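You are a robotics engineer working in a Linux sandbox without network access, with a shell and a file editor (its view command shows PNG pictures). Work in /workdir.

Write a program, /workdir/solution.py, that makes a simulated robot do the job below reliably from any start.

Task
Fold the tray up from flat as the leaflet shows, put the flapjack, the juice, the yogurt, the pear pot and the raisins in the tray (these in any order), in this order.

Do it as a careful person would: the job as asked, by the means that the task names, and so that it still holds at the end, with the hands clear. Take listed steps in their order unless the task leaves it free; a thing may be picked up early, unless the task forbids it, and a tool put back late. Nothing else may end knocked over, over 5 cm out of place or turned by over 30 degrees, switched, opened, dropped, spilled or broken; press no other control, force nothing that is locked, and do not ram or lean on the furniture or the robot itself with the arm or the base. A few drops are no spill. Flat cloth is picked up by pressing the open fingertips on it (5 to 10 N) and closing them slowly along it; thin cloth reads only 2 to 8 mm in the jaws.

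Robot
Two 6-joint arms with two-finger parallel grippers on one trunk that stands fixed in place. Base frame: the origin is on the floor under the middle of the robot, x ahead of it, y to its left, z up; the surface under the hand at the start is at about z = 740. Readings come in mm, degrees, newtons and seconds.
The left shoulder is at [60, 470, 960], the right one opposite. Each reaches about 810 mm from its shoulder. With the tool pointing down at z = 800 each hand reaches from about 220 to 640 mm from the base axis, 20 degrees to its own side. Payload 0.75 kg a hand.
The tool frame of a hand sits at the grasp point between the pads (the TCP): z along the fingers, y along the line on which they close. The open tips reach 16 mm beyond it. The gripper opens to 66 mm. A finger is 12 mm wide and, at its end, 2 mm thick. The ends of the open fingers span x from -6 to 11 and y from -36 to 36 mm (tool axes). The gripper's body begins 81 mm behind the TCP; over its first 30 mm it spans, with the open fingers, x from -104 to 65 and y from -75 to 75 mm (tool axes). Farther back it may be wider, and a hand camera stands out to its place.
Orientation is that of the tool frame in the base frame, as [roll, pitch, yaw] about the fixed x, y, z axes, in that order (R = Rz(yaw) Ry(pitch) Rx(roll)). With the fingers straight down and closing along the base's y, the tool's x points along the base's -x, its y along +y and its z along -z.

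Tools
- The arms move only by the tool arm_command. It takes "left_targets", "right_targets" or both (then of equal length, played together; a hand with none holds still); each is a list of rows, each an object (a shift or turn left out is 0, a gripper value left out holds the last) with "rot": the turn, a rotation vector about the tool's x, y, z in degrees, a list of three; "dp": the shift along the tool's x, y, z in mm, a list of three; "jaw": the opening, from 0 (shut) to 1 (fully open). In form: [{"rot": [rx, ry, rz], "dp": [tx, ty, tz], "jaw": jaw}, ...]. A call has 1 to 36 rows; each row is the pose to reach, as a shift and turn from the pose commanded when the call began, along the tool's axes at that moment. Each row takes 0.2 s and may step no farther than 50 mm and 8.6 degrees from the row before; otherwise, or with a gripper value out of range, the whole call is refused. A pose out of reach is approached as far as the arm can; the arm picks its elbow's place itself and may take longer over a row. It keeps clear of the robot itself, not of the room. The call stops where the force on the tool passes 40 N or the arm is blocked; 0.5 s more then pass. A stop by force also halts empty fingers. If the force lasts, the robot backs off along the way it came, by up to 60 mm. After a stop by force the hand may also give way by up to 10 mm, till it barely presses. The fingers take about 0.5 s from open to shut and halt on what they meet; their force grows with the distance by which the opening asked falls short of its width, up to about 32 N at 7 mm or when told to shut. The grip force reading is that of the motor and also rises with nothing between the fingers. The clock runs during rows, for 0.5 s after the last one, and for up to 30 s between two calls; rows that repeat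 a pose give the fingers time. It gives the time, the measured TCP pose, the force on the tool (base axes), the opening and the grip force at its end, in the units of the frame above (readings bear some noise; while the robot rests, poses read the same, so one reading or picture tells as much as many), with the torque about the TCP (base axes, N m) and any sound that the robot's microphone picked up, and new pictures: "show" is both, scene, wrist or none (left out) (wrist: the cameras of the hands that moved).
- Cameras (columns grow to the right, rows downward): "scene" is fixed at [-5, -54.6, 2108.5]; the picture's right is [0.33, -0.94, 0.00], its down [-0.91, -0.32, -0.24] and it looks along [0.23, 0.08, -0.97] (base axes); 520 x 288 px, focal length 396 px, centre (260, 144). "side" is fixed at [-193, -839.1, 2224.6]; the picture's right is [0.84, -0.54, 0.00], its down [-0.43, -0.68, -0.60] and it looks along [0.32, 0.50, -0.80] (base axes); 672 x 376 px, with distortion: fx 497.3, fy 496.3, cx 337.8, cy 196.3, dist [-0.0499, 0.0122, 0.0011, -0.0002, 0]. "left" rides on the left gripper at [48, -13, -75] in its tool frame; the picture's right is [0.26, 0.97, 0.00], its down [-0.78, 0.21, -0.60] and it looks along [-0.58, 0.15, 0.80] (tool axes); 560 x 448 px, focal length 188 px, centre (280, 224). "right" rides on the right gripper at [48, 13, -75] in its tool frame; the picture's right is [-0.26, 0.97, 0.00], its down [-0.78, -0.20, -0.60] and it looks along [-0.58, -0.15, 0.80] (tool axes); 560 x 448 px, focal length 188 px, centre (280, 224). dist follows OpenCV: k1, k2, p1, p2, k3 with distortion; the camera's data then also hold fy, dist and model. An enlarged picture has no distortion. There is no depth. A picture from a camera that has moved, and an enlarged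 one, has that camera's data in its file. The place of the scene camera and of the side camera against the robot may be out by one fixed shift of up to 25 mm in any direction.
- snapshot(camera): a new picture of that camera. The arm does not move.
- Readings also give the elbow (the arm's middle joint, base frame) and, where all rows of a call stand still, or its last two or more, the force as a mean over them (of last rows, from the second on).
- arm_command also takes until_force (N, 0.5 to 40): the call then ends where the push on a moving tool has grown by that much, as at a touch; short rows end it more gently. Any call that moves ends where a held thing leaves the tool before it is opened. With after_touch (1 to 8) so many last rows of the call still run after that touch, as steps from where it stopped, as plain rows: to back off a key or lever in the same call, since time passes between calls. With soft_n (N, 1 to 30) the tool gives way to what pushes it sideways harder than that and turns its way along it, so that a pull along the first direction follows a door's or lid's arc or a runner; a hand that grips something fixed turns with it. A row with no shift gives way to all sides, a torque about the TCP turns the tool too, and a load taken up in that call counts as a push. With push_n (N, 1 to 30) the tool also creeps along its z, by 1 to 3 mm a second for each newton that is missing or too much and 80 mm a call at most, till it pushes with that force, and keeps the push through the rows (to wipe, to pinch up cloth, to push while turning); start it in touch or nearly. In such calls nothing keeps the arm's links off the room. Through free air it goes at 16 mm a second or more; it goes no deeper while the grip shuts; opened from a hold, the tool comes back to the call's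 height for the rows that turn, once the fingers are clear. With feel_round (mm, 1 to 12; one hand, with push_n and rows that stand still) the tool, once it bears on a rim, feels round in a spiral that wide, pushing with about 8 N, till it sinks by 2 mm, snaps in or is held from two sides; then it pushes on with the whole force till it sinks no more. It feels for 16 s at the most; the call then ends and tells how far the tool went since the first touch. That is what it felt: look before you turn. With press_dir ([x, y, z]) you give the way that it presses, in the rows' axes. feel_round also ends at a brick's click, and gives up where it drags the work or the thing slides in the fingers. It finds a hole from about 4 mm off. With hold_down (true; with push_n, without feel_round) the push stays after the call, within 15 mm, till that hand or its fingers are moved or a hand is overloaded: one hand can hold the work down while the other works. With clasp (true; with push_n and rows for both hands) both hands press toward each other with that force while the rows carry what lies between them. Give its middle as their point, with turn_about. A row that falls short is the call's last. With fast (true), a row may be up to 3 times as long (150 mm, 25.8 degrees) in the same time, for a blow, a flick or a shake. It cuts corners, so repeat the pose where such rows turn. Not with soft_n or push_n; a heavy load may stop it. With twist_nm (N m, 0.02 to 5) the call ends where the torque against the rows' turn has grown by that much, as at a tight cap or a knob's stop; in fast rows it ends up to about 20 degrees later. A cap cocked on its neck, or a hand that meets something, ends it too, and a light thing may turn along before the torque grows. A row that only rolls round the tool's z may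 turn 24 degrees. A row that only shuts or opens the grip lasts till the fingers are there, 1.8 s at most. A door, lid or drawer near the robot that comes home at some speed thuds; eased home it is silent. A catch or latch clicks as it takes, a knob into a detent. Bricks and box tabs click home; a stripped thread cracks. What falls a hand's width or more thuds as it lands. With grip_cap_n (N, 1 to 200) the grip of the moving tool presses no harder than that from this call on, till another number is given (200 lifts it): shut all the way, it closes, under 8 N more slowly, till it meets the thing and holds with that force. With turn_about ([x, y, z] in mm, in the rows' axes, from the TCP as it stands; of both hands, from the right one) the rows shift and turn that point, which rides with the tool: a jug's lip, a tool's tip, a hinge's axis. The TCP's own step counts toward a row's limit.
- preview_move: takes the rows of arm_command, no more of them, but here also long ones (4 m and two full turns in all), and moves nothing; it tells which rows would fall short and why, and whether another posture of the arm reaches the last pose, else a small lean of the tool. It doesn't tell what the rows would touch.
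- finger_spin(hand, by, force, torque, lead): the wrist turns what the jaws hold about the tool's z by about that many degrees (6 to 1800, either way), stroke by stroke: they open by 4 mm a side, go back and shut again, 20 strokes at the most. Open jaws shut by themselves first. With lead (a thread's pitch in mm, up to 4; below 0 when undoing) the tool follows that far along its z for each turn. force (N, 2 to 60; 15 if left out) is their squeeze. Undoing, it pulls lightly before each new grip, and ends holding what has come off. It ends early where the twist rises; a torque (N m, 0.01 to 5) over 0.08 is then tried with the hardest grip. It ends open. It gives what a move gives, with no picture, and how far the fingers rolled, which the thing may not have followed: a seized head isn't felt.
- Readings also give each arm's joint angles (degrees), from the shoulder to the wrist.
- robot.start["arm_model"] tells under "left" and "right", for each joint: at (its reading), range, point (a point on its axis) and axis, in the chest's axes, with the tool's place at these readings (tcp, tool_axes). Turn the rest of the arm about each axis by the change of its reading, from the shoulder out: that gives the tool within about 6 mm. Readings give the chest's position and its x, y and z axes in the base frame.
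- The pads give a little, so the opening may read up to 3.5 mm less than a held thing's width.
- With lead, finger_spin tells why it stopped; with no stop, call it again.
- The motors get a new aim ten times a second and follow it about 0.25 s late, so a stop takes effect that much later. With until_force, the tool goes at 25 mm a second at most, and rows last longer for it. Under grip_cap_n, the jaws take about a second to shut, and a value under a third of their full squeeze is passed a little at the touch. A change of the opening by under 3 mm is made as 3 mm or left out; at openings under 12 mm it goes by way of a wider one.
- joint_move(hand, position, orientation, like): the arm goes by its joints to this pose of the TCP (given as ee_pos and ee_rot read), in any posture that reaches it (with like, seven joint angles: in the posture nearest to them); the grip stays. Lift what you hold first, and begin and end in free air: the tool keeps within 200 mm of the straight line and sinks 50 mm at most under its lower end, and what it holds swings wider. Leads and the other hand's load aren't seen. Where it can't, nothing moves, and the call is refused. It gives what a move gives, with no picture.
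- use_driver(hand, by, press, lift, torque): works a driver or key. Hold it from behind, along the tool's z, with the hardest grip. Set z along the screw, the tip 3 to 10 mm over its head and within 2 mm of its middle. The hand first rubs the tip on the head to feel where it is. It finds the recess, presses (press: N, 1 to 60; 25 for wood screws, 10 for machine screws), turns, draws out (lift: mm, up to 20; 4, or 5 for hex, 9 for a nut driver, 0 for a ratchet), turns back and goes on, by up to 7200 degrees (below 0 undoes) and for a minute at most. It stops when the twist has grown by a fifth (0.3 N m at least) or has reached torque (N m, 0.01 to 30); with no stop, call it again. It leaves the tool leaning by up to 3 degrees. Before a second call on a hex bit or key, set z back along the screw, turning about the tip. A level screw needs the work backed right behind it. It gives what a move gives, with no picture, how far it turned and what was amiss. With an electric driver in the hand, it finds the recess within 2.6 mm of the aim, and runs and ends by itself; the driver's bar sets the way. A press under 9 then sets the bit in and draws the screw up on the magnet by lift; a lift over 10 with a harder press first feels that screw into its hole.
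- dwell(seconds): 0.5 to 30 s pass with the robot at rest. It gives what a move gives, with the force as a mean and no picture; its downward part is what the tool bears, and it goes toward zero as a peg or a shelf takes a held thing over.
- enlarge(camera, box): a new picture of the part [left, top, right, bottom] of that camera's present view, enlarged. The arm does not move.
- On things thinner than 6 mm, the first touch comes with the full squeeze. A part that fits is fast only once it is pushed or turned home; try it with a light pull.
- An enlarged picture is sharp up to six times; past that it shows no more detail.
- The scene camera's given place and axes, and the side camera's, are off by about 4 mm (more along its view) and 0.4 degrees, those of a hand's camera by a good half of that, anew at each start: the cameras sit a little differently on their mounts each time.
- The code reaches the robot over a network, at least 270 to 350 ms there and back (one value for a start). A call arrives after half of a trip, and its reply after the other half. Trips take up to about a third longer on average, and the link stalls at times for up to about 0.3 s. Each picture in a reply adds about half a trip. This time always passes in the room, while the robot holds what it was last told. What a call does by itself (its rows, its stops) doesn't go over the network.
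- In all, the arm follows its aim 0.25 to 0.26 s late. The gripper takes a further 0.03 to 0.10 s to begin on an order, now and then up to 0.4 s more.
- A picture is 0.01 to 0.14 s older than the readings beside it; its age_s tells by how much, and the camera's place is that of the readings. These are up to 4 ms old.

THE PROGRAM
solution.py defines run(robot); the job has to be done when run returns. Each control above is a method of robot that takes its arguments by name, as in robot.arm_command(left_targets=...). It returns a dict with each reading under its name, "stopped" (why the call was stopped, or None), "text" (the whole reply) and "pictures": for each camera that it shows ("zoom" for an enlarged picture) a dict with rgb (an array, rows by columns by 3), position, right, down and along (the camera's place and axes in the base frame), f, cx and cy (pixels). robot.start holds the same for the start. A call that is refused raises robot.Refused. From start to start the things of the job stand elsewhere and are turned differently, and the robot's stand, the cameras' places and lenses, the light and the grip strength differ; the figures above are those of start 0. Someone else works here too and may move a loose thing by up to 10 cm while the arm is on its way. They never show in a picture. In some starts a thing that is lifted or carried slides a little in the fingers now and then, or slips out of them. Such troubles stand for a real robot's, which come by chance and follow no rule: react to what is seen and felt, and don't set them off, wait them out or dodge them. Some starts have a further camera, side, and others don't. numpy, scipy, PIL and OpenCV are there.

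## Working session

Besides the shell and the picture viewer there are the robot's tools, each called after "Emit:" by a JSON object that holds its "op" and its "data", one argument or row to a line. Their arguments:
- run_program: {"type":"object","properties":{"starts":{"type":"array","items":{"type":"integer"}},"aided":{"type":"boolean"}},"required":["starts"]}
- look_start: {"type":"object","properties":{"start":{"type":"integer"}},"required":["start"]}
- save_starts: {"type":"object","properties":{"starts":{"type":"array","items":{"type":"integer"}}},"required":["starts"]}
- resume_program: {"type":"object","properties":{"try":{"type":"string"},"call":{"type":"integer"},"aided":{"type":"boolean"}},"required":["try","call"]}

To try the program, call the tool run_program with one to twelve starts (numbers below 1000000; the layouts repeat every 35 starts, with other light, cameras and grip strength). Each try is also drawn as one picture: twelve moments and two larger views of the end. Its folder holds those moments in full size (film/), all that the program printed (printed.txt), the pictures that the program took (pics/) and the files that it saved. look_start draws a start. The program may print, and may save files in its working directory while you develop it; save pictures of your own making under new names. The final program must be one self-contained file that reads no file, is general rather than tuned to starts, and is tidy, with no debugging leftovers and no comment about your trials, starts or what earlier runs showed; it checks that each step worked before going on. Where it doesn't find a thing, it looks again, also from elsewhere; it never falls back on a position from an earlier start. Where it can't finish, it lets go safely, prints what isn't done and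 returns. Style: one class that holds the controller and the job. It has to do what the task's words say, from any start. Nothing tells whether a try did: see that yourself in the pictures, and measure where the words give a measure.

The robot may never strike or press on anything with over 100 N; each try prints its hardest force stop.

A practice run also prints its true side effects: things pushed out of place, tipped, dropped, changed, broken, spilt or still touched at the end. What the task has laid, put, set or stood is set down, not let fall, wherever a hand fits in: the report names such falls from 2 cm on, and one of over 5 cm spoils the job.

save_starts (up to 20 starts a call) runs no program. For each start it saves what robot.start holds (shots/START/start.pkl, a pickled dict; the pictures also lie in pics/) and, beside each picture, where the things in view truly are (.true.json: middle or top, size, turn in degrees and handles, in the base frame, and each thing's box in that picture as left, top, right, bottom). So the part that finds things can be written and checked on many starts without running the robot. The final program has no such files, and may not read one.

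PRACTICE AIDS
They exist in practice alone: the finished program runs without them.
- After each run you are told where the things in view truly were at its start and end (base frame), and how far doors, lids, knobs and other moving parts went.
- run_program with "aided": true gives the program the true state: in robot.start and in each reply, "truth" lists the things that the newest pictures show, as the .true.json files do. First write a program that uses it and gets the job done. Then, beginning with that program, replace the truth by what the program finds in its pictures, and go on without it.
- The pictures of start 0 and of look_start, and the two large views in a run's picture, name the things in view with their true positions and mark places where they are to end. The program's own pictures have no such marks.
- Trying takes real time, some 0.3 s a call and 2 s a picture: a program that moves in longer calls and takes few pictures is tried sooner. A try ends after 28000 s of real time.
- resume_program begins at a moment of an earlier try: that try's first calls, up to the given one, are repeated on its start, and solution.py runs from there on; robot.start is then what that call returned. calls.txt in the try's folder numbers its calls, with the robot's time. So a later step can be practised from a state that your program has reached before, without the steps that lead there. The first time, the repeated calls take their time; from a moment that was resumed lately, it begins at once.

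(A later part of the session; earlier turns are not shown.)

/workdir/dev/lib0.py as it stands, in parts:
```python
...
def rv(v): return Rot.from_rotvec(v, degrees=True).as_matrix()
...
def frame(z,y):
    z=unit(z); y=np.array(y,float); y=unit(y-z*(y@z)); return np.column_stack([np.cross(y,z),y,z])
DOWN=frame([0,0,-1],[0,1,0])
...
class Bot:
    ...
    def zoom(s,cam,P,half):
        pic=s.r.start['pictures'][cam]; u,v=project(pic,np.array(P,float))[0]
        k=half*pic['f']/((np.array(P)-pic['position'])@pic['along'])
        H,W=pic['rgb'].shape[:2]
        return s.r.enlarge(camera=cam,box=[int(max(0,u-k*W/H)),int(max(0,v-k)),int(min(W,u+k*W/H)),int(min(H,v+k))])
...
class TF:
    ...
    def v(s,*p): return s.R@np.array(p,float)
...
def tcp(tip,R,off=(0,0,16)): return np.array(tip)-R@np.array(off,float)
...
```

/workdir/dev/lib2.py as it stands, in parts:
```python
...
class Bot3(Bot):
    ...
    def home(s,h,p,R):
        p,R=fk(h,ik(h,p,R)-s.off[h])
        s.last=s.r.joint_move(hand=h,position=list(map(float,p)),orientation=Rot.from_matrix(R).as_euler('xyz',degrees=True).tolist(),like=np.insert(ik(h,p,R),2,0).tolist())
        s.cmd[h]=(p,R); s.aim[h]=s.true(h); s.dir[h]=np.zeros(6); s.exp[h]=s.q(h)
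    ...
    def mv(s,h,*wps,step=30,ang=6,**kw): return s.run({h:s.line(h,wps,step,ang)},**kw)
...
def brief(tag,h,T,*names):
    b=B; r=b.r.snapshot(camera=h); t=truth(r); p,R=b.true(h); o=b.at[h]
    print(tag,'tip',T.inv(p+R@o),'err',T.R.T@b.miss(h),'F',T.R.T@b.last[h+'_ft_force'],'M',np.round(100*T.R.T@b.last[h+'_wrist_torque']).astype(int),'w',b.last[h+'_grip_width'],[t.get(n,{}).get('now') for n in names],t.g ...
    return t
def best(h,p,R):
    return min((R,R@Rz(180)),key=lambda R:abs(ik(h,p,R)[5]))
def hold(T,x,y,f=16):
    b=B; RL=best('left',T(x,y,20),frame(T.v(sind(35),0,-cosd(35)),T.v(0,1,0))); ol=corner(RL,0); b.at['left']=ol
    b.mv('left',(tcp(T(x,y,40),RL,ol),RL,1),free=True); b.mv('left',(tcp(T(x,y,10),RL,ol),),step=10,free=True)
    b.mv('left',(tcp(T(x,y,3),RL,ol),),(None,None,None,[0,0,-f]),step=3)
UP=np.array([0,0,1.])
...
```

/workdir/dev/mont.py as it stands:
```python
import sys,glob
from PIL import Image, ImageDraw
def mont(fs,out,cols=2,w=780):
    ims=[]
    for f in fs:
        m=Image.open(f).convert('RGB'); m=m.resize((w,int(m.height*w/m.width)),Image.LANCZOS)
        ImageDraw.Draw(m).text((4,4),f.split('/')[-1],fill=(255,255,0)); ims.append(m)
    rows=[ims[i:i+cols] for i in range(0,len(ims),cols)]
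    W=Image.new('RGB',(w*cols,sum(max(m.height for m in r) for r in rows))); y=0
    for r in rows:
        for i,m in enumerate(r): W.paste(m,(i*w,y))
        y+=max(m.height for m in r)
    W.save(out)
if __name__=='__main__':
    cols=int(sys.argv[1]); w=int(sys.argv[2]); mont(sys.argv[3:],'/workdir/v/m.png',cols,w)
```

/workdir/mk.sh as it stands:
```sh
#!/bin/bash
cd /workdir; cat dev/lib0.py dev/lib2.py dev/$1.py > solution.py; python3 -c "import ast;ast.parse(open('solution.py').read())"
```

```bash
cd /workdir && ls && ls dev runs | head -100 && cat dev/lib0.py
```

```text
dev
geo.py
mk.sh
pics
runs
shots
solution.py
start0
tools_truth.py
v
dev:
e1.py
e10.py
e11.py
e12.py
e13.py
e14.py
e15.py
e16.py
e17.py
e2.py
e3.py
e4.py
e5.py
e6.py
e7.py
e8.py
e9.py
fview.py
kin.py
lib0.py
lib1.py
lib2.py
mont.py
plot.py
pnp0.py
rect.py
t1.py
t2.py
t3.py
t4.py
t5.py
t6.py
t7.py
t8.py

runs:
003_start1
004_start31
005_start2
006_start2
007_start31
008_start31
009_start31
010_start31
010_start4
011_start31
011_start4
012_start31
013_start31
014_start31
015_start31
016_start31
017_start31
018_start31
019_start31
020_start31
021_start31
022_start31
023_start31
024_start31
025_start31
026_start31
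import numpy as np, cv2, time, pickle
from scipy.spatial.transform import Rotation as Rot
np.set_printoptions(precision=1, suppress=True, linewidth=200)
def rpy(a): return Rot.from_euler('xyz', a, degrees=True).as_matrix()
def rv(v): return Rot.from_rotvec(v, degrees=True).as_matrix()
def tv(R): return Rot.from_matrix(R).as_rotvec(degrees=True)
def unit(v): v=np.array(v,float); return v/np.linalg.norm(v)
def frame(z,y):
    z=unit(z); y=np.array(y,float); y=unit(y-z*(y@z)); return np.column_stack([np.cross(y,z),y,z])
DOWN=frame([0,0,-1],[0,1,0])
def project(pic,P):
    d=np.atleast_2d(P)-pic['position']; z=d@pic['along']
    return np.stack([pic['cx']+pic['f']*(d@pic['right'])/z, pic['cy']+pic['f']*(d@pic['down'])/z],-1)
class Bot:
    def __init__(s,robot):
        s.r=robot; s.last=robot.start; s.cmd={}; s.jaw={}; s.log=[]
        for h in ('left','right'):
            s.cmd[h]=s.pose(h); s.jaw[h]=s.last[h+'_grip_width']/66
    def pose(s,h): return np.array(s.last[h+'_ee_pos']), rpy(s.last[h+'_ee_rot'])
    def rep(s,h,tag=''):
        p,R=s.pose(h); c,C=s.cmd[h]
        print(tag,h[0],'t',s.last['t'],'p',p,'e',p-c,'er',tv(R@C.T),'F',np.array(s.last[h+'_ft_force']),'w',s.last[h+'_grip_width'],s.last[h+'_finger_force'],s.last['stopped'] or '')
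    def path(s,h,wps,step=40,ang=8):
        p,R=s.cmd[h]; j=s.jaw[h]; out=[]
        for w in wps:
            q=p if w[0] is None else np.array(w[0],float); Q=R if len(w)<2 or w[1] is None else w[1]; k=j if len(w)<3 or w[2] is None else w[2]
            d=tv(Q@R.T); n=max(1,int(np.ceil(max(np.linalg.norm(q-p)/step,np.linalg.norm(d)/ang))))
            for i in range(1,n+1): out.append((p+(q-p)*i/n, rv(d*i/n)@R, j+(k-j)*i/n))
            p,R,j=q,Q,k
        return out
    def play(s,paths,show=None,**kw):
        n=max(len(v) for v in paths.values())
        paths={h:v+[v[-1]]*(n-len(v)) for h,v in paths.items()}
        fine={h:[] for h in paths}; prev={h:(*s.cmd[h],s.jaw[h]) for h in paths}
        for i in range(n):
            m=max(int(np.ceil(max(np.linalg.norm(v[i][0]-prev[h][0])/48,np.linalg.norm(tv(v[i][1]@prev[h][1].T))/8.4,1))) for h,v in paths.items())
            for h,v in paths.items():
                (p,R,j),(q,Q,k)=prev[h],v[i]; d=tv(Q@R.T)
                fine[h]+=[(p+(q-p)*u/m,rv(d*u/m)@R,j+(k-j)*u/m) for u in range(1,m+1)]; prev[h]=v[i]
        paths=fine; n=len(next(iter(fine.values())))
        for a in range(0,n,36):
            args={}
            for h,v in paths.items():
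                p0,R0=s.cmd[h]
                args[h+'_targets']=[dict(dp=(R0.T@(p-p0)).tolist(),rot=tv(R0.T@R).tolist(),jaw=float(np.clip(j,0,1))) for p,R,j in v[a:a+36]]
                p,R,j=v[a:a+36][-1]; s.cmd[h]=(p,R); s.jaw[h]=j
            if show and a+36>=n: args['show']=show
            s.last=s.r.arm_command(**args,**kw)
            s.log.append(dict({k:v for k,v in s.last.items() if k!='pictures'},cmd=dict(s.cmd)))
            for ln in s.last['text'].split('\n'):
                if 'out of reach' in ln or 'stopped' in ln or 'sound' in ln or 'heard' in ln: print('   !!',ln[:200])
            if s.last['stopped']: break
        return s.last
    def go(s,h,*wps,step=40,ang=8,show=None,**kw):
        return s.play({h:s.path(h,wps,step,ang)},show,**kw)
    def zoom(s,cam,P,half):
        pic=s.r.start['pictures'][cam]; u,v=project(pic,np.array(P,float))[0]
        k=half*pic['f']/((np.array(P)-pic['position'])@pic['along'])
        H,W=pic['rgb'].shape[:2]
        return s.r.enlarge(camera=cam,box=[int(max(0,u-k*W/H)),int(max(0,v-k)),int(min(W,u+k*W/H)),int(min(H,v+k))])
LIM=np.array([[-175,175],[-104,70],[2,178],[-175,175],[-105,126],[-175,175]],float)
def Rz(a): return rv([0,0,a])
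def Ry(a): return rv([0,a,0])
def ik(h,p,R,flip=False):
    sg=1 if h=='right' else -1
    W=np.array(p,float)-200*R[:,2]-[60,-470*sg,960]
    q1=np.degrees(np.arctan2(W[1],W[0])); r=np.hypot(W[0],W[1]); d=np.hypot(r,W[2]); L1=np.hypot(59.6,300); L2=300
    if d>L1+L2: return None
    a=np.degrees(np.arctan2(r,W[2])); b=np.degrees(np.arccos((L1*L1+d*d-L2*L2)/(2*L1*d))); c=np.degrees(np.arccos((L2*L2+d*d-L1*L1)/(2*L2*d)))
    q2=a-b-np.degrees(np.arctan2(59.6,300)); q3=a+c-q2
    M=(Rz(q1)@Ry(q2+q3)).T@R
    q5=np.degrees(np.arccos(np.clip(M[2,2],-1,1))); q4=np.degrees(np.arctan2(M[1,2],M[0,2])); q6=np.degrees(np.arctan2(M[2,1],-M[2,0]))
    if flip: q5=-q5; q4=(q4+360)%360-180; q6=(q6+360)%360-180
    return np.array([sg*q1,q2,q3,sg*q4,q5,sg*q6])
def truth(r): return {t['name'].replace('tray ',''):t for t in r['truth']}
def angles(r):
    T=truth(r); s=''
    if 'tray' in T: s+=f"tray {T['tray']['centre']} y{T['tray']['yaw']} t{T['tray']['tilt']} "
    return s+' '.join(''.join(w[0] for w in n.split())+f"={t['now']:.0f}" for n,t in sorted(T.items()) if 'now' in t)
class TF:
    def __init__(s,r):
        t=truth(r)['tray']; a=t['yaw']; a=(a+180)%180-180
        s.R=Rz(a); s.c=np.array([t['centre'][0],t['centre'][1],740.])
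    def __call__(s,*p): return s.c+s.R@np.array(p,float)
    def v(s,*p): return s.R@np.array(p,float)
    def inv(s,p): return s.R.T@(p-s.c)
def sind(a): return np.sin(np.radians(a))
def cosd(a): return np.cos(np.radians(a))
def tcp(tip,R,off=(0,0,16)): return np.array(tip)-R@np.array(off,float)
def fk(h,q):
    sg=1 if h=='right' else -1
    R=Rz(sg*q[0])@Ry(q[1]); p=np.array([60,-470*sg,960.])+R@[59.6,0,300]
    R=R@Ry(q[2]); p=p+R@[0,0,300.]; R=R@Rz(sg*q[3])@Ry(q[4])@Rz(sg*q[5])
    return p+R@[0,0,200.],R
```

```bash
cd /workdir && cat dev/lib2.py && cat dev/e17.py
```

```text
TURN=np.array([.08,.08,.1,.2,.2,.4])
STIFF=np.array([3.5,4.6,4.0,0.7,0.65,0.6])
BAND=np.array([0.18,1.03,0.48,0.15,0.3,0.15]); SAG=np.array([0,1.0,0.3,0,0,0.])
CAL={31:{'right':[0.52,0.87,-1.27,-2.19,1.68,2.36],'left':[0.27,0.54,-1.13,-1.75,1.87,-1.23]},
     4:{'right':[-1.99,-0.6,0.45,4.73,0.25,2.78],'left':[1.58,-0.89,1.71,-1.86,-3.89,-4.34]}}
def jac(h,q):
    p,R=fk(h,q); J=np.zeros((6,6))
    for i in range(6):
        d=np.zeros(6); d[i]=0.01; p2,R2=fk(h,q+d)
        J[:3,i]=(p2-p)/1000/np.radians(0.01); J[3:,i]=tv(R2@R.T)/0.01
    return J
def corner(R,y): return np.array([8. if R[2,0]<0 else -3.,y,16.])
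def Rx(a): return rv([a,0,0])
class Bot3(Bot):
    def __init__(s,robot,st):
        super().__init__(robot); s.off={h:np.array(v) for h,v in CAL[st].items()}
        s.bias={h:SAG.copy() for h in s.off}; s.dir={h:np.zeros(6) for h in s.off}
        s.aim={h:s.true(h) for h in s.off}; s.known={}; s.F={h:np.zeros(3) for h in s.off}; s.mid={h:-SAG.copy() for h in s.off}; s.exp={h:s.q(h) for h in s.off}; s.gain=0.5; s.at={h:np.array([0,0,16.]) for h in s.off}
    def q(s,h): return ik(h,*s.pose(h))
    def true(s,h): return fk(h,s.q(h)+s.off[h])
    def home(s,h,p,R):
        p,R=fk(h,ik(h,p,R)-s.off[h])
        s.last=s.r.joint_move(hand=h,position=list(map(float,p)),orientation=Rot.from_matrix(R).as_euler('xyz',degrees=True).tolist(),like=np.insert(ik(h,p,R),2,0).tolist())
        s.cmd[h]=(p,R); s.aim[h]=s.true(h); s.dir[h]=np.zeros(6); s.exp[h]=s.q(h)
    def line(s,h,wps,step=30,ang=6):
        p,R=s.aim[h]; j=s.jaw[h]; F=s.F[h]; out=[]
        for w in wps:
            w=list(w)+[None]*4
            q,Q,k,G=[a if b is None else b for a,b in zip((p,R,j,F),w)]; q=np.array(q,float); G=np.array(G,float)
            d=tv(Q@R.T); n=max(1,int(np.ceil(max(np.linalg.norm(q-p)/step,np.linalg.norm(d)/ang,np.linalg.norm(G-F)/5))))
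            for i in range(1,n+1): out.append((p+(q-p)*i/n, rv(d*i/n)@R, j+(k-j)*i/n, F+(G-F)*i/n))
            p,R,j,F=q,Q,k,G
        return out
    def run(s,paths,show=None,free=False,**kw):
        cmds={}; q0={}
        for h,v in paths.items():
            q0[h]=s.q(h); q=q0[h].copy() if free else s.exp[h]; d=s.dir[h].copy(); rows=[]; mid=s.mid[h]; run=np.zeros(6)
            for p,R,j,F in v:
                n=ik(h,p,R)
                if n is None or np.any(n-s.off[h]<LIM[:,0]+1.5) or np.any(n-s.off[h]>LIM[:,1]-1.5): raise RuntimeError(f'unreachable {h} {p} {n}')
                ff=jac(h,n).T@np.r_[F,np.cross(R@s.at[h],F)/1000]/STIFF
                n=n-s.off[h]+ff; dq=n-q
                go=(dq*d>0)|(np.abs(dq)>TURN)
                nd=np.where(go,np.sign(dq),d); run=np.where(nd==d,run,0)+np.where(go,np.abs(dq),0); d=nd; q=np.where(go,n,q)
                rows.append((*fk(h,q+mid+BAND*d),j))
            s.dir[h]=d; s.exp[h]=q; s.aim[h]=v[-1][:2]; s.F[h]=v[-1][3]; cmds[h]=rows
        s.play(cmds,show,**kw)
        if s.last['stopped']:
            for h in paths: s.cmd[h]=s.pose(h); s.aim[h]=s.true(h); s.dir[h]=np.zeros(6); s.F[h]=np.zeros(3); s.exp[h]=s.q(h)
        elif free:
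            for h in paths:
                q=s.q(h); s.mid[h]=s.mid[h]+s.gain*(s.exp[h]-q)*(s.dir[h]!=0); s.exp[h]=q
        return s.last
    def miss(s,h):
        p,R=s.true(h); a,A=s.aim[h]; return p+R@s.at[h]-a-A@s.at[h]
    def settle(s,h,tol=0.8,n=3):
        for i in range(n):
            if np.linalg.norm(s.miss(h))<tol: break
            s.mv(h,(None,),free=True)
    def mv(s,h,*wps,step=30,ang=6,**kw): return s.run({h:s.line(h,wps,step,ang)},**kw)
    def look(s,cams=('side',)):
        out=None
        for c in cams:
            r=s.r.snapshot(camera=c); s.known.update({t['name']:t for t in r['truth']})
        return {'truth':list(s.known.values())}
    def st(s,h,tag,T,off=(0,0,16),cams=None):
        s.known={}; r=s.look([h] if cams is None else cams)
        p,R=s.true(h); a,A=s.aim[h]; o=np.array(off,float)
        print('##',tag,h[0],'tip',T.inv(p+R@o),'err',T.R.T@(p+R@o-a-A@o),T.R.T@tv(R@A.T),'F',T.R.T@s.last[h+'_ft_force'],'M',np.round(100*T.R.T@s.last[h+'_wrist_torque']),'w',s.last[h+'_grip_width'],s.last[h+'_finger_force'],'\n      ',angles(r))
        return r
def run(robot):
    global B
    B=Bot3(robot,START)
    try: exp(B,robot)
    finally: pickle.dump(B.log,open('log.pkl','wb'))
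def brief(tag,h,T,*names):
    b=B; r=b.r.snapshot(camera=h); t=truth(r); p,R=b.true(h); o=b.at[h]
    print(tag,'tip',T.inv(p+R@o),'err',T.R.T@b.miss(h),'F',T.R.T@b.last[h+'_ft_force'],'M',np.round(100*T.R.T@b.last[h+'_wrist_torque']).astype(int),'w',b.last[h+'_grip_width'],[t.get(n,{}).get('now') for n in names],t.get('tray',{}).get('centre'),t.get('tray',{}).get('yaw'))
    return t
def best(h,p,R):
    return min((R,R@Rz(180)),key=lambda R:abs(ik(h,p,R)[5]))
def hold(T,x,y,f=16):
    b=B; RL=best('left',T(x,y,20),frame(T.v(sind(35),0,-cosd(35)),T.v(0,1,0))); ol=corner(RL,0); b.at['left']=ol
    b.mv('left',(tcp(T(x,y,40),RL,ol),RL,1),free=True); b.mv('left',(tcp(T(x,y,10),RL,ol),),step=10,free=True)
    b.mv('left',(tcp(T(x,y,3),RL,ol),),(None,None,None,[0,0,-f]),step=3)
UP=np.array([0,0,1.])
def lift(h,name,piv,out,L,N,angs,gain=1.0,cap=30):
    b=B; T=TF(b.r.snapshot(camera=h)); out=T.v(*out); piv=T(*piv); up=UP; ax=np.cross(out,up)
    R0=best(h,piv+L*out,frame(-up-0.06*out,out)); sg=np.sign(R0[:,1]@out); o=np.array([2.5,33*sg,16]); b.at[h]=o
    b.mv(h,(b.aim[h][0]+[0,0,30],),(tcp(piv+(L+8)*out+80*up,R0,o),R0,1),(tcp(piv+(L+8)*out+12*up,R0,o),),free=True)
    b.mv(h,(tcp(piv+(L+8)*out+4*up,R0,o),),free=True)
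    b.mv(h,(tcp(piv+(L+6)*out-3.5*up,R0,o),),(tcp(piv+L*out-3.5*up,R0,o),),(None,None,None,-N*out),step=3); brief('in',h,T,name)
    last=0
    for a in angs:
        def at(k):
            D=rv(ax*k); R=rv(ax*min(k*gain,cap))@R0
            return tcp(piv+D@(L*out-1.5*up),R,o),R,1,-N*D@out
        b.mv(h,*[at(k) for k in np.linspace(last,a,max(2,int((a-last)/4)+1))[1:]]); t=brief(a,h,T,name); last=a
    b.mv(h,(None,None,None,[0,0,0]),(b.aim[h][0]+15*out+[0,0,20],)); return brief('rel',h,T,name)
START=31
def exp(b,robot):
    T=TF(robot.start); h='right'; N=('back wall','right back ear')
    b.home('left',T(-60,0,200),DOWN); b.home(h,T(174,60,200),DOWN); hold(T,10,-25)
    t=lift(h,'right back ear',(110,97,1.4),(1,0,0),72.5,4,(45,))
    if t['right back ear']['now']<8: return
    T=TF(robot.snapshot(camera='right')); off=np.array((2.5,0,16)); b.at[h]=off
    R1=frame([0,0,-1],T.v(-sind(2.5),-cosd(2.5),0))
    b.mv(h,(tcp(T(150,101.5,60),R1,off),R1),(tcp(T(150,101.5,30),R1,off),R1),free=True); b.mv(h,(tcp(T(150,101.5,4.5),R1,off),R1),step=6); brief('deep',h,T,*N)
    b.mv(h,(None,None,0),(None,None,0),(None,None,0)); brief('shut',h,T,*N)
    p0,Q0=b.aim[h]
    def rot(a):
        D=rv(T.v(a,0,0)); pw=T(0,76.5,1.4); return pw+D@(p0-pw),D@Q0
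    for a in (10,20,30,40,50):
        b.mv(h,rot(a),ang=3); brief('rot%d'%a,h,T,*N)
        if b.last['stopped']: return
    b.mv(h,(None,None,54/66),(None,None,54/66)); brief('open',h,T,*N)
    b.mv(h,rot(20),(rot(20)[0]+[0,0,70],)); t=brief('up',h,T,*N)
    if t['back wall']['now']<6: return
    R1=frame(T.v(-0.36,-0.15,-1),T.v(0,-1,0)); o=np.array([2.5,-33,16]); b.at[h]=o
    def arc(a):
        e=np.array([76.5+53.3*cosd(a)+1.5*sind(a),1.4+53.3*sind(a)-1.5*cosd(a)])
        f=np.array([76.5+41*cosd(a)+1.5*sind(a),1.4+41*sind(a)-1.5*cosd(a)])
        y,z=e-[2,12] if a<80 else f
        return tcp(T(80,y,max(z,3)),R1,o),R1,1
    b.mv(h,(tcp(T(80,145,80),R1,o),R1,1),(tcp(T(80,140,6),R1,o),),free=True); brief('ready',h,T,*N)
    last=20
    for a in (60,90,120,140,155):
        b.mv(h,*[arc(k) for k in np.linspace(last,a,8)],step=15); brief('push%d'%a,h,T,*N)
        if a==90: robot.dwell(seconds=20)
        back=max(20,0.55*a-22)
        b.mv(h,*[arc(k) for k in np.linspace(a,back,8)],step=15); brief('rel',h,T,*N); last=back
    robot.dwell(seconds=10); brief('later',h,T,*N)
    b.zoom('side',T(0,0,30),250);b.zoom('scene',T(0,0,30),250)
```

```bash
cd /workdir && ls start0/pics shots/31 runs/026_start31 runs/026_start31/pics && cat runs/026_start31/printed.txt
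```

```text
runs/026_start31:
calls.txt
film
film.png
log.pkl
pics
printed.txt
solution.py

runs/026_start31/pics:
000_left.json
000_left.png
000_right.json
000_right.png
000_scene.json
000_scene.png
000_side.json
000_side.png
007_right.json
007_right.png
012_right.json
012_right.png
015_right.json
015_right.png
017_right.json
017_right.png
018_right.json
018_right.png
022_right.json
022_right.png
024_right.json
024_right.png
027_right.json
027_right.png
029_right.json
029_right.png
031_right.json
031_right.png
034_right.json
034_right.png
036_right.json
036_right.png
038_right.json
038_right.png
041_right.json
041_right.png
043_right.json
043_right.png
046_right.json
046_right.png
048_right.json
048_right.png
051_right.json
051_right.png
055_right.json
055_right.png
058_right.json
058_right.png
060_right.json
060_right.png
063_right.json
063_right.png
065_right.json
065_right.png
068_right.json
068_right.png
070_right.json
070_right.png
073_right.json
073_right.png
074_zoom.json
074_zoom.png
075_zoom.json
075_zoom.png

shots/31:
pics
start.pkl

start0/pics:
000_left.json
000_left.png
000_right.json
000_right.png
000_scene.json
000_scene.png
000_side.json
000_side.png
in tip [181.3 100.4  -0.5] err [-1.2  3.4  1.6] F [ 6.5 -2.4 -0.9] M [-16 -25   4] w 66.0 [0.1] [394.0, -52.0, 741.0] -91.0
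45 tip [162.6  99.4  48.6] err [ 0.3  2.4 -3. ] F [ 8.7 -3.7  3.8] M [12 -4  7] w 66.0 [43.4] [394.0, -52.0, 741.0] -91.0
rel tip [175.9  94.3  64.4] err [-1.4 -2.7 -7.3] F [-5.2  6.4 -1.3] M [-11  -4  -7] w 66.0 [17.9] [394.0, -52.0, 741.0] -91.0
deep tip [149.8 101.1   3.8] err [-0.2 -0.4 -0.7] F [-0.7  0.1  1.4] M [-15  -4  -3] w 66.0 [0.2, 17.9] [394.0, -52.0, 741.0] -91.0
shut tip [150.3 101.4   3.5] err [ 0.3 -0.1 -1. ] F [ 0.6 -2.1  3.2] M [-9  6  0] w 43.6 [0.4, 17.5] [394.0, -52.0, 741.0] -91.0
rot10 tip [150.5 101.1   6.3] err [ 0.5  0.5 -2.5] F [-3.8  6.  -0.9] M [-35  -9   4] w 43.6 [10.1, 14.8] [394.0, -52.0, 741.0] -91.0
rot20 tip [150.5 100.   10.5] err [ 0.5  1.1 -2.4] F [-3.2  5.6 -2. ] M [-39 -16   5] w 43.6 [20.1, 14.7] [394.0, -52.0, 741.0] -91.0
rot30 tip [150.1  98.3  15.2] err [ 0.1  1.7 -1.4] F [-3.3  5.9 -1.9] M [-30 -13 -12] w 43.6 [30.2, 14.8] [394.0, -52.0, 741.0] -91.0
rot40 tip [150.   95.5  18.9] err [ 0.   1.8 -0.9] F [-0.8  3.9 -1.7] M [-24  -1   2] w 43.6 [40.0, 15.4] [393.0, -52.0, 741.0] -91.0
rot50 tip [149.7  91.4  22.2] err [-0.3  1.2 -0.3] F [-0.8  0.8  0.8] M [-41   7   2] w 43.6 [49.7, 15.4] [393.0, -52.0, 741.0] -91.0
open tip [149.7  92.8  24.6] err [-0.3  2.6  2.1] F [-0.4  2.4  4.6] M [-8  4 10] w 53.0 [21.7, 17.2] [393.0, -52.0, 741.0] -91.0
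up tip [147.5  99.5  80.2] err [-2.5  0.5 -2.6] F [-0.5 -0.1 -2.4] M [13  8  4] w 53.6 [21.7, 17.2] [393.0, -52.0, 741.0] -91.0
ready tip [ 79.5 139.6   5. ] err [-0.5 -0.4 -1. ] F [-0.7  0.2  2.2] M [-7 -6  6] w 63.6 [21.7, 17.2] [393.0, -52.0, 741.0] -91.0
push60 tip [ 82.  104.6  28.7] err [ 2.   2.1 -6.1] F [-4.8 10.  -4.6] M [-18  -7  13] w 64.4 [55.4, 17.2] [393.0, -52.0, 741.0] -91.0
rel tip [ 79.4 125.    7.6] err [-0.6 -0.1  1.4] F [ 3.  -4.4  1.4] M [-15   1   8] w 63.6 [26.8, 17.2] [393.0, -52.0, 741.0] -91.0
push90 tip [83.  82.2 36.8] err [ 3.   4.2 -5.6] F [-4.   9.8 -5.9] M [-9 -1  7] w 64.4 [82.8, 17.2] [393.0, -52.0, 741.0] -91.0
rel tip [ 80.5 122.7  13.3] err [0.5 0.2 0.6] F [ 2.4 -5.3  1.2] M [12  7 -8] w 63.6 [47.8, 17.2] [393.0, -52.0, 741.0] -92.0
push120 tip [86.  66.8 39.7] err [6.  9.5 2. ] F [-2.5 11.2 -2.2] M [6 5 3] w 64.7 [95.6, 17.1] [389.0, -53.0, 741.0] -93.0
rel tip [ 80.7 114.6  24.8] err [ 0.7  0.7 -0.5] F [ 1.6 -5.1  1.5] M [  7   4 -11] w 63.6 [52.2, 17.1] [389.0, -53.0, 741.0] -93.0
push140 tip [83.2 62.7 39.4] err [ 3.2 16.6 10.5] F [-3.9 14.8  1.1] M [19 -9  7] w 65.1 [95.7, 17.1] [387.0, -55.0, 741.0] -94.0
rel tip [ 81.1 107.2  32.7] err [1.1 0.9 0.5] F [ 2.6 -5.7  1.5] M [13  4 -7] w 63.6 [54.1, 17.0] [386.0, -55.0, 741.0] -95.0
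push155 tip [81.4 62.5 36.3] err [ 1.4 22.5 16.2] F [-2.1 14.7  9.4] M [44 -3  2] w 65.5 [95.9, 16.9] [386.0, -55.0, 741.0] -95.0
rel tip [79.4 99.3 37.2] err [-0.6 -0.5  0.8] F [ 2.7 -4.4  0.8] M [12  6 -7] w 63.6 [55.0, 16.8] [384.0, -56.0, 741.0] -96.0
later tip [79.4 99.3 37.2] err [-0.6 -0.5  0.8] F [ 2.7 -4.4  0.8] M [12  6 -7] w 63.6 [55.0, 16.8] [384.0, -56.0, 741.0] -96.0
```

View /workdir/start0/pics/000_side.png

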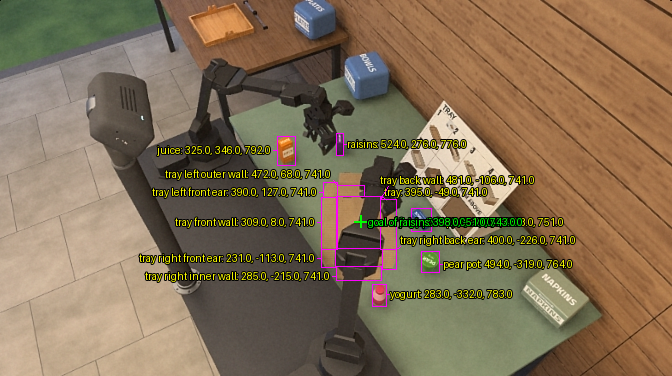

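```bash
cd /workdir && python3 dev/mont.py 2 760 runs/026_start31/pics/068_right.png runs/026_start31/pics/063_right.png runs/026_start31/pics/074_zoom.png runs/026_start31/pics/075_zoom.png
```

```text
(no output)
```

View /workdir/v/m.png

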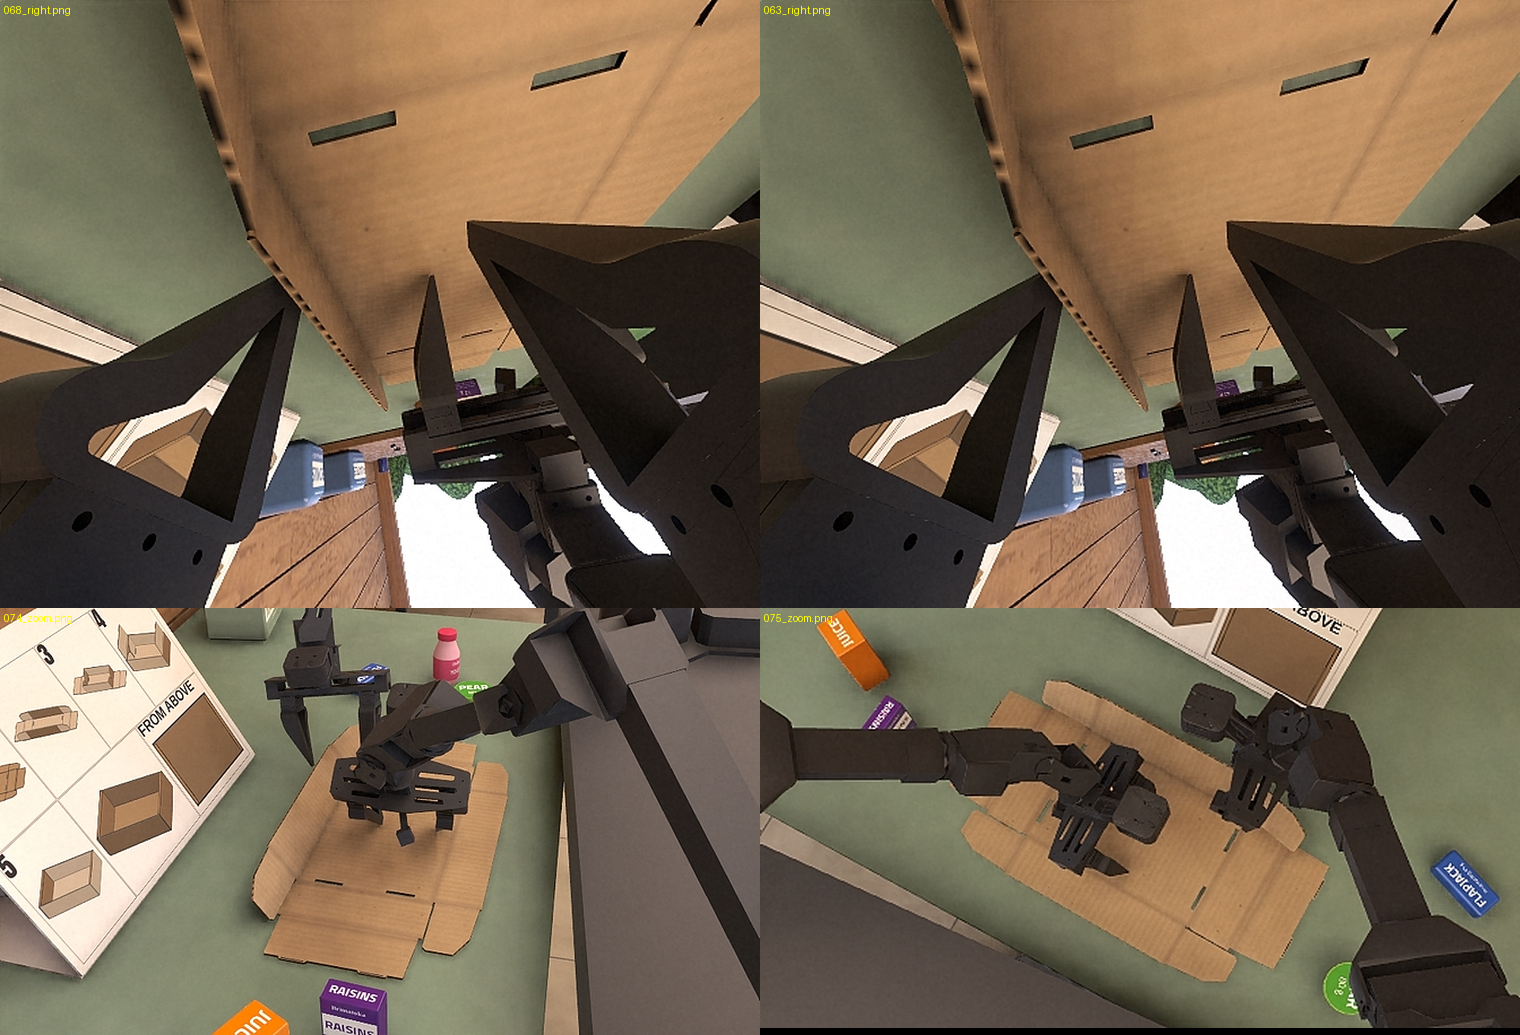

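```bash
cd /workdir && cat > dev/e18.py <<'EOF'
START=31
def wlift(h,X,N,A,lam=5.5,gain=1.0,dz=-1.5,jw=53):
    b=B; name='front wall'; T=TF(b.r.snapshot(camera=h)); out=T.v(0,-1,0); piv=T(X,-76.5,1.4); up=UP; ax=np.cross(out,up); L=53.3
    R0=best(h,piv+L*out,frame(-up-np.tan(np.radians(lam))*out,out)); sg=np.sign(R0[:,1]@out); o=np.array([2.5,jw/2*sg,16]); b.at[h]=o
    b.mv(h,(b.aim[h][0]+[0,0,20],),(tcp(piv+(L+8)*out+50*up,R0,o),R0,jw/66),(tcp(piv+(L+8)*out+12*up,R0,o),),free=True)
    b.mv(h,(tcp(piv+(L+8)*out+4*up,R0,o),),free=True)
    b.mv(h,(tcp(piv+(L+6)*out-4.5*up,R0,o),),(tcp(piv+L*out-4.5*up,R0,o),),(None,None,None,-N*out),step=3); brief('in',h,T,name)
    def at(k):
        D=rv(ax*k); R=rv(ax*k*gain)@R0
        return tcp(piv+D@(L*out+dz*up),R,o),R,None,-N*D@out
    last=0
    for a in A:
        b.mv(h,*[at(k) for k in np.linspace(last,a,max(2,int((a-last)/4)+1))[1:]]); t=brief(a,h,T,name); last=a
    b.mv(h,(None,None,None,[0,0,0]),(b.aim[h][0]+15*out+[0,0,20],)); return brief('rel',h,T,name)
def exp(b,robot):
    T=TF(robot.start); h='right'
    b.home('left',T(-60,0,200),DOWN); b.home(h,T(120,-100,200),DOWN); hold(T,25,25,20)
    for N,g in ((8,1.0),(14,1.0),(14,0.3),(20,1.0)):
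        print('N',N,g)
        t=wlift(h,55,N,(12,36),gain=g)
        if t.get('front wall',{}).get('now',0)>5: break
    b.zoom('side',T(0,0,30),250);b.zoom('scene',T(0,0,30),250)
EOF
./mk.sh e18
```

```text
(no output)
```

Emit:
{"op": "run_program", "data": {
  "starts": [31],
  "aided": true
}}

```text
start 31: the program ran to its end; ended at 71 s after 51 calls; force stops 0; side effects: togo is still touched; picture: runs/027_start31/film.png
truly, at the start (base frame, mm): tray middle [396.0, -55.0, 741.0], turned -91.0 degrees; flapjack middle [475.0, -439.0, 751.0], turned 65.0 degrees; tray inside top [400.0, -55.0, 743.0], turned -91.0 degrees; juice middle [430.0, 334.0, 792.0], turned 59.0 degrees; yogurt middle [352.0, -473.0, 783.0], turned -104.0 degrees; pear pot middle [301.0, -353.0, 764.0], turned -169.0 degrees; raisins middle [366.0, 260.0, 776.0], turned 171.0 degrees; tray left outer wall middle [399.0, 85.0, 741.0], turned to 0.0 degrees (shut 90.0, open 0.0); tray right inner wall middle [392.0, -254.0, 741.0], turned to 0.0 degrees (shut 90.0, open 0.0); tray left front ear middle [297.0, 91.0, 741.0], turned to 0.0 degrees (shut 90.0, open 0.0); tray left wall top middle [399.0, 115.0, 741.0], turned to 0.0 degrees (shut 90.0, open 0.0); tray right wall top middle [392.0, -225.0, 741.0], turned to 0.0 degrees (shut 90.0, open 0.0); tray front wall middle [293.0, -53.0, 741.0], turned to 0.0 degrees (shut 90.0, open 0.0); tray left inner wall middle [400.0, 144.0, 741.0], turned to 0.0 degrees (shut 90.0, open 0.0); tray right outer wall middle [393.0, -195.0, 741.0], turned to 0.0 degrees (shut 90.0, open 0.0); tray right front ear middle [291.0, -198.0, 741.0], turned to 0.0 degrees (shut 90.0, open 0.0)
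truly, at the end (base frame, mm): tray middle [425.0, -37.0, 741.0], turned -88.0 degrees; flapjack middle [475.0, -439.0, 751.0], turned 65.0 degrees; tray inside top [429.0, -37.0, 743.0], turned -88.0 degrees; juice middle [430.0, 334.0, 792.0], turned 59.0 degrees; yogurt middle [352.0, -473.0, 783.0], turned -104.0 degrees; pear pot middle [301.0, -353.0, 764.0], turned -169.0 degrees; raisins middle [366.0, 260.0, 776.0], turned 171.0 degrees; tray front wall middle [322.0, -40.0, 742.0], turned to 0.6 degrees (shut 90.0, open 0.0); tray back wall middle [529.0, -34.0, 742.0], turned to 0.0 degrees (shut 90.0, open 0.0); tray right front ear middle [328.0, -184.0, 742.0], turned to 0.1 degrees (shut 90.0, open 0.0); tray right outer wall middle [430.0, -177.0, 742.0], turned to 0.1 degrees (shut 90.0, open 0.0); tray right wall top middle [431.0, -207.0, 742.0], turned to 0.0 degrees (shut 90.0, open 0.0); tray right back ear middle [532.0, -178.0, 742.0], turned to 0.1 degrees (shut 90.0, open 0.0); tray left outer wall middle [421.0, 103.0, 742.0], turned to 0.3 degrees (shut 90.0, open 0.0); tray right inner wall middle [432.0, -236.0, 742.0], turned to -0.0 degrees (shut 90.0, open 0.0); tray left back ear middle [523.0, 111.0, 742.0], turned to 0.1 degrees (shut 90.0, open 0.0)
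truly, parts that move: tray left outer wall turns from 90 (shut) to 0 (open) degrees: 0 at the start, 0 to 0.3 on the way, 0.3 at the end; tray right inner wall turns from 90 (shut) to 0 (open) degrees: 0 at the start, 0 to 0 on the way, -0 at the end; tray left front ear turns from 90 (shut) to 0 (open) degrees: 0 at the start, 0 to 0.1 on the way, 0.1 at the end; tray left wall top turns from 90 (shut) to 0 (open) degrees: 0 at the start, 0 to 0 on the way, 0 at the end; tray right wall top turns from 90 (shut) to 0 (open) degrees: 0 at the start, 0 to 0 on the way, 0 at the end; tray front wall turns from 90 (shut) to 0 (open) degrees: 0 at the start, 0 to 11.9 on the way, 0.6 at the end; tray left inner wall turns from 90 (shut) to 0 (open) degrees: 0 at the start, 0 to 0 on the way, 0 at the end; tray right outer wall turns from 90 (shut) to 0 (open) degrees: 0 at the start, 0 to 0.3 on the way, 0.1 at the end
N 8 1.0
in tip [  52.5 -127.8   -0.3] err [-2.5  2.   2.8] F [ 3.8 -9.2  0.6] M [-36 -28   3] w 54.3 [-0.0] [395.0, -53.0, 741.0] -91.0
12 tip [  52.6 -127.3    7.3] err [-2.4  1.6 -3.7] F [  1.4 -11.3  -1.3] M [ 10  14 -11] w 54.1 [8.8] [395.0, -52.0, 741.0] -91.0
   !! right hand out of reach, approached as far as the arm can: row 6 (row 6: the arm would meet the other arm; short by 2.0 mm and 5.0 degrees)
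36 tip [  51.7 -117.2   26.4] err [-3.3  3.3 -5.1] F [ 5.  -6.3  2.2] M [ 0 -4 -2] w 52.9 [0.1] [396.0, -50.0, 741.0] -91.0
rel tip [  56.6 -139.8   41.6] err [ 1.6 -4.3 -9.9] F [-3.3  3.7 -2.5] M [16  6  0] w 52.9 [0.1] [396.0, -50.0, 741.0] -91.0
N 14 1.0
in tip [  50.2 -122.     0.8] err [-4.8  7.8  3.9] F [  2.4 -12.7  -0.7] M [-38 -23  -2] w 54.7 [0.0] [402.0, -48.0, 741.0] -91.0
12 tip [  48.5 -104.8   16.3] err [-6.5 24.1  5.3] F [ 3.6 -3.3  1.2] M [6 5 2] w 52.9 [0.8] [402.0, -48.0, 741.0] -91.0
36 tip [  43.2 -104.5   46.4] err [-11.8  16.   14.9] F [10.5 -5.3  5.7] M [ -4   6 -29] w 53.2 [0.8] [405.0, -44.0, 741.0] -90.0
rel tip [  47.8 -140.5   58.2] err [-7.2 -5.   6.7] F [-3.8  3.1 -2.4] M [17  6 -4] w 52.9 [0.8] [405.0, -44.0, 741.0] -90.0
N 14 0.3
in tip [  53.5 -123.6   -0.2] err [-1.5  6.2  2.9] F [  5.4 -17.1   2.9] M [-64 -26  -8] w 55.5 [-0.0] [409.0, -43.0, 741.0] -90.0
12 tip [  53.5 -123.9    6.8] err [-1.5  5.1 -4.2] F [  1.4 -10.5  -5.8] M [-3 11 -6] w 54.5 [7.6] [409.0, -43.0, 741.0] -90.0
36 tip [  53.9 -103.4   32.6] err [-1.1 17.1  1.1] F [ 3.7 -2.   0.8] M [11  5 -3] w 52.9 [0.1] [409.0, -43.0, 741.0] -90.0
rel tip [  50.3 -143.2   55.3] err [-4.7 -7.7  3.8] F [-4.1  2.7 -2.2] M [15  7  0] w 52.9 [0.1] [409.0, -43.0, 741.0] -90.0
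N 20 1.0
in tip [  49.2 -115.4    1.6] err [-5.8 14.4  4.7] F [ -0.  -14.9  -2.1] M [-41  -9 -12] w 55.2 [0.1] [420.0, -42.0, 741.0] -89.0
12 tip [  48.7 -113.6   12.7] err [-6.3 15.4  1.7] F [  6.6 -16.6   0.1] M [-1  2 -9] w 55.0 [11.9] [420.0, -42.0, 741.0] -89.0
36 tip [ 44.2 -97.1  47.5] err [-10.8  23.4  16. ] F [ 8.8 -7.7  5.1] M [-20  -6 -27] w 53.3 [0.6] [425.0, -36.0, 741.0] -88.0
rel tip [  49.8 -140.1   63.4] err [-5.2 -4.6 11.9] F [-4.5  4.  -2.2] M [10 -2  3] w 52.9 [0.6] [425.0, -37.0, 741.0] -88.0
```

```bash
cd /workdir && python3 - <<'EOF'
s=open('dev/e18.py').read()
s=s[:s.index('def exp')]+'''def exp(b,robot):
    T=TF(robot.start); h='right'
    b.home('left',T(-60,0,200),DOWN); b.home(h,T(120,-100,200),DOWN); hold(T,15,25,26)
    for N,g,jw,lam in ((8,0.7,53,7),(10,0.0,40,10),(6,0.7,53,7),(10,0.5,66,8)):
        print('N',N,g,jw,lam)
        t=wlift(h,65,N,(32,),gain=g,jw=jw,lam=lam)
        if t.get('front wall',{}).get('now',0)>5: break
    b.zoom('side',T(0,0,30),250);b.zoom('scene',T(0,0,30),250)
'''
open('dev/e19.py','w').write(s)
EOF
./mk.sh e19
```

```text
(no output)
```

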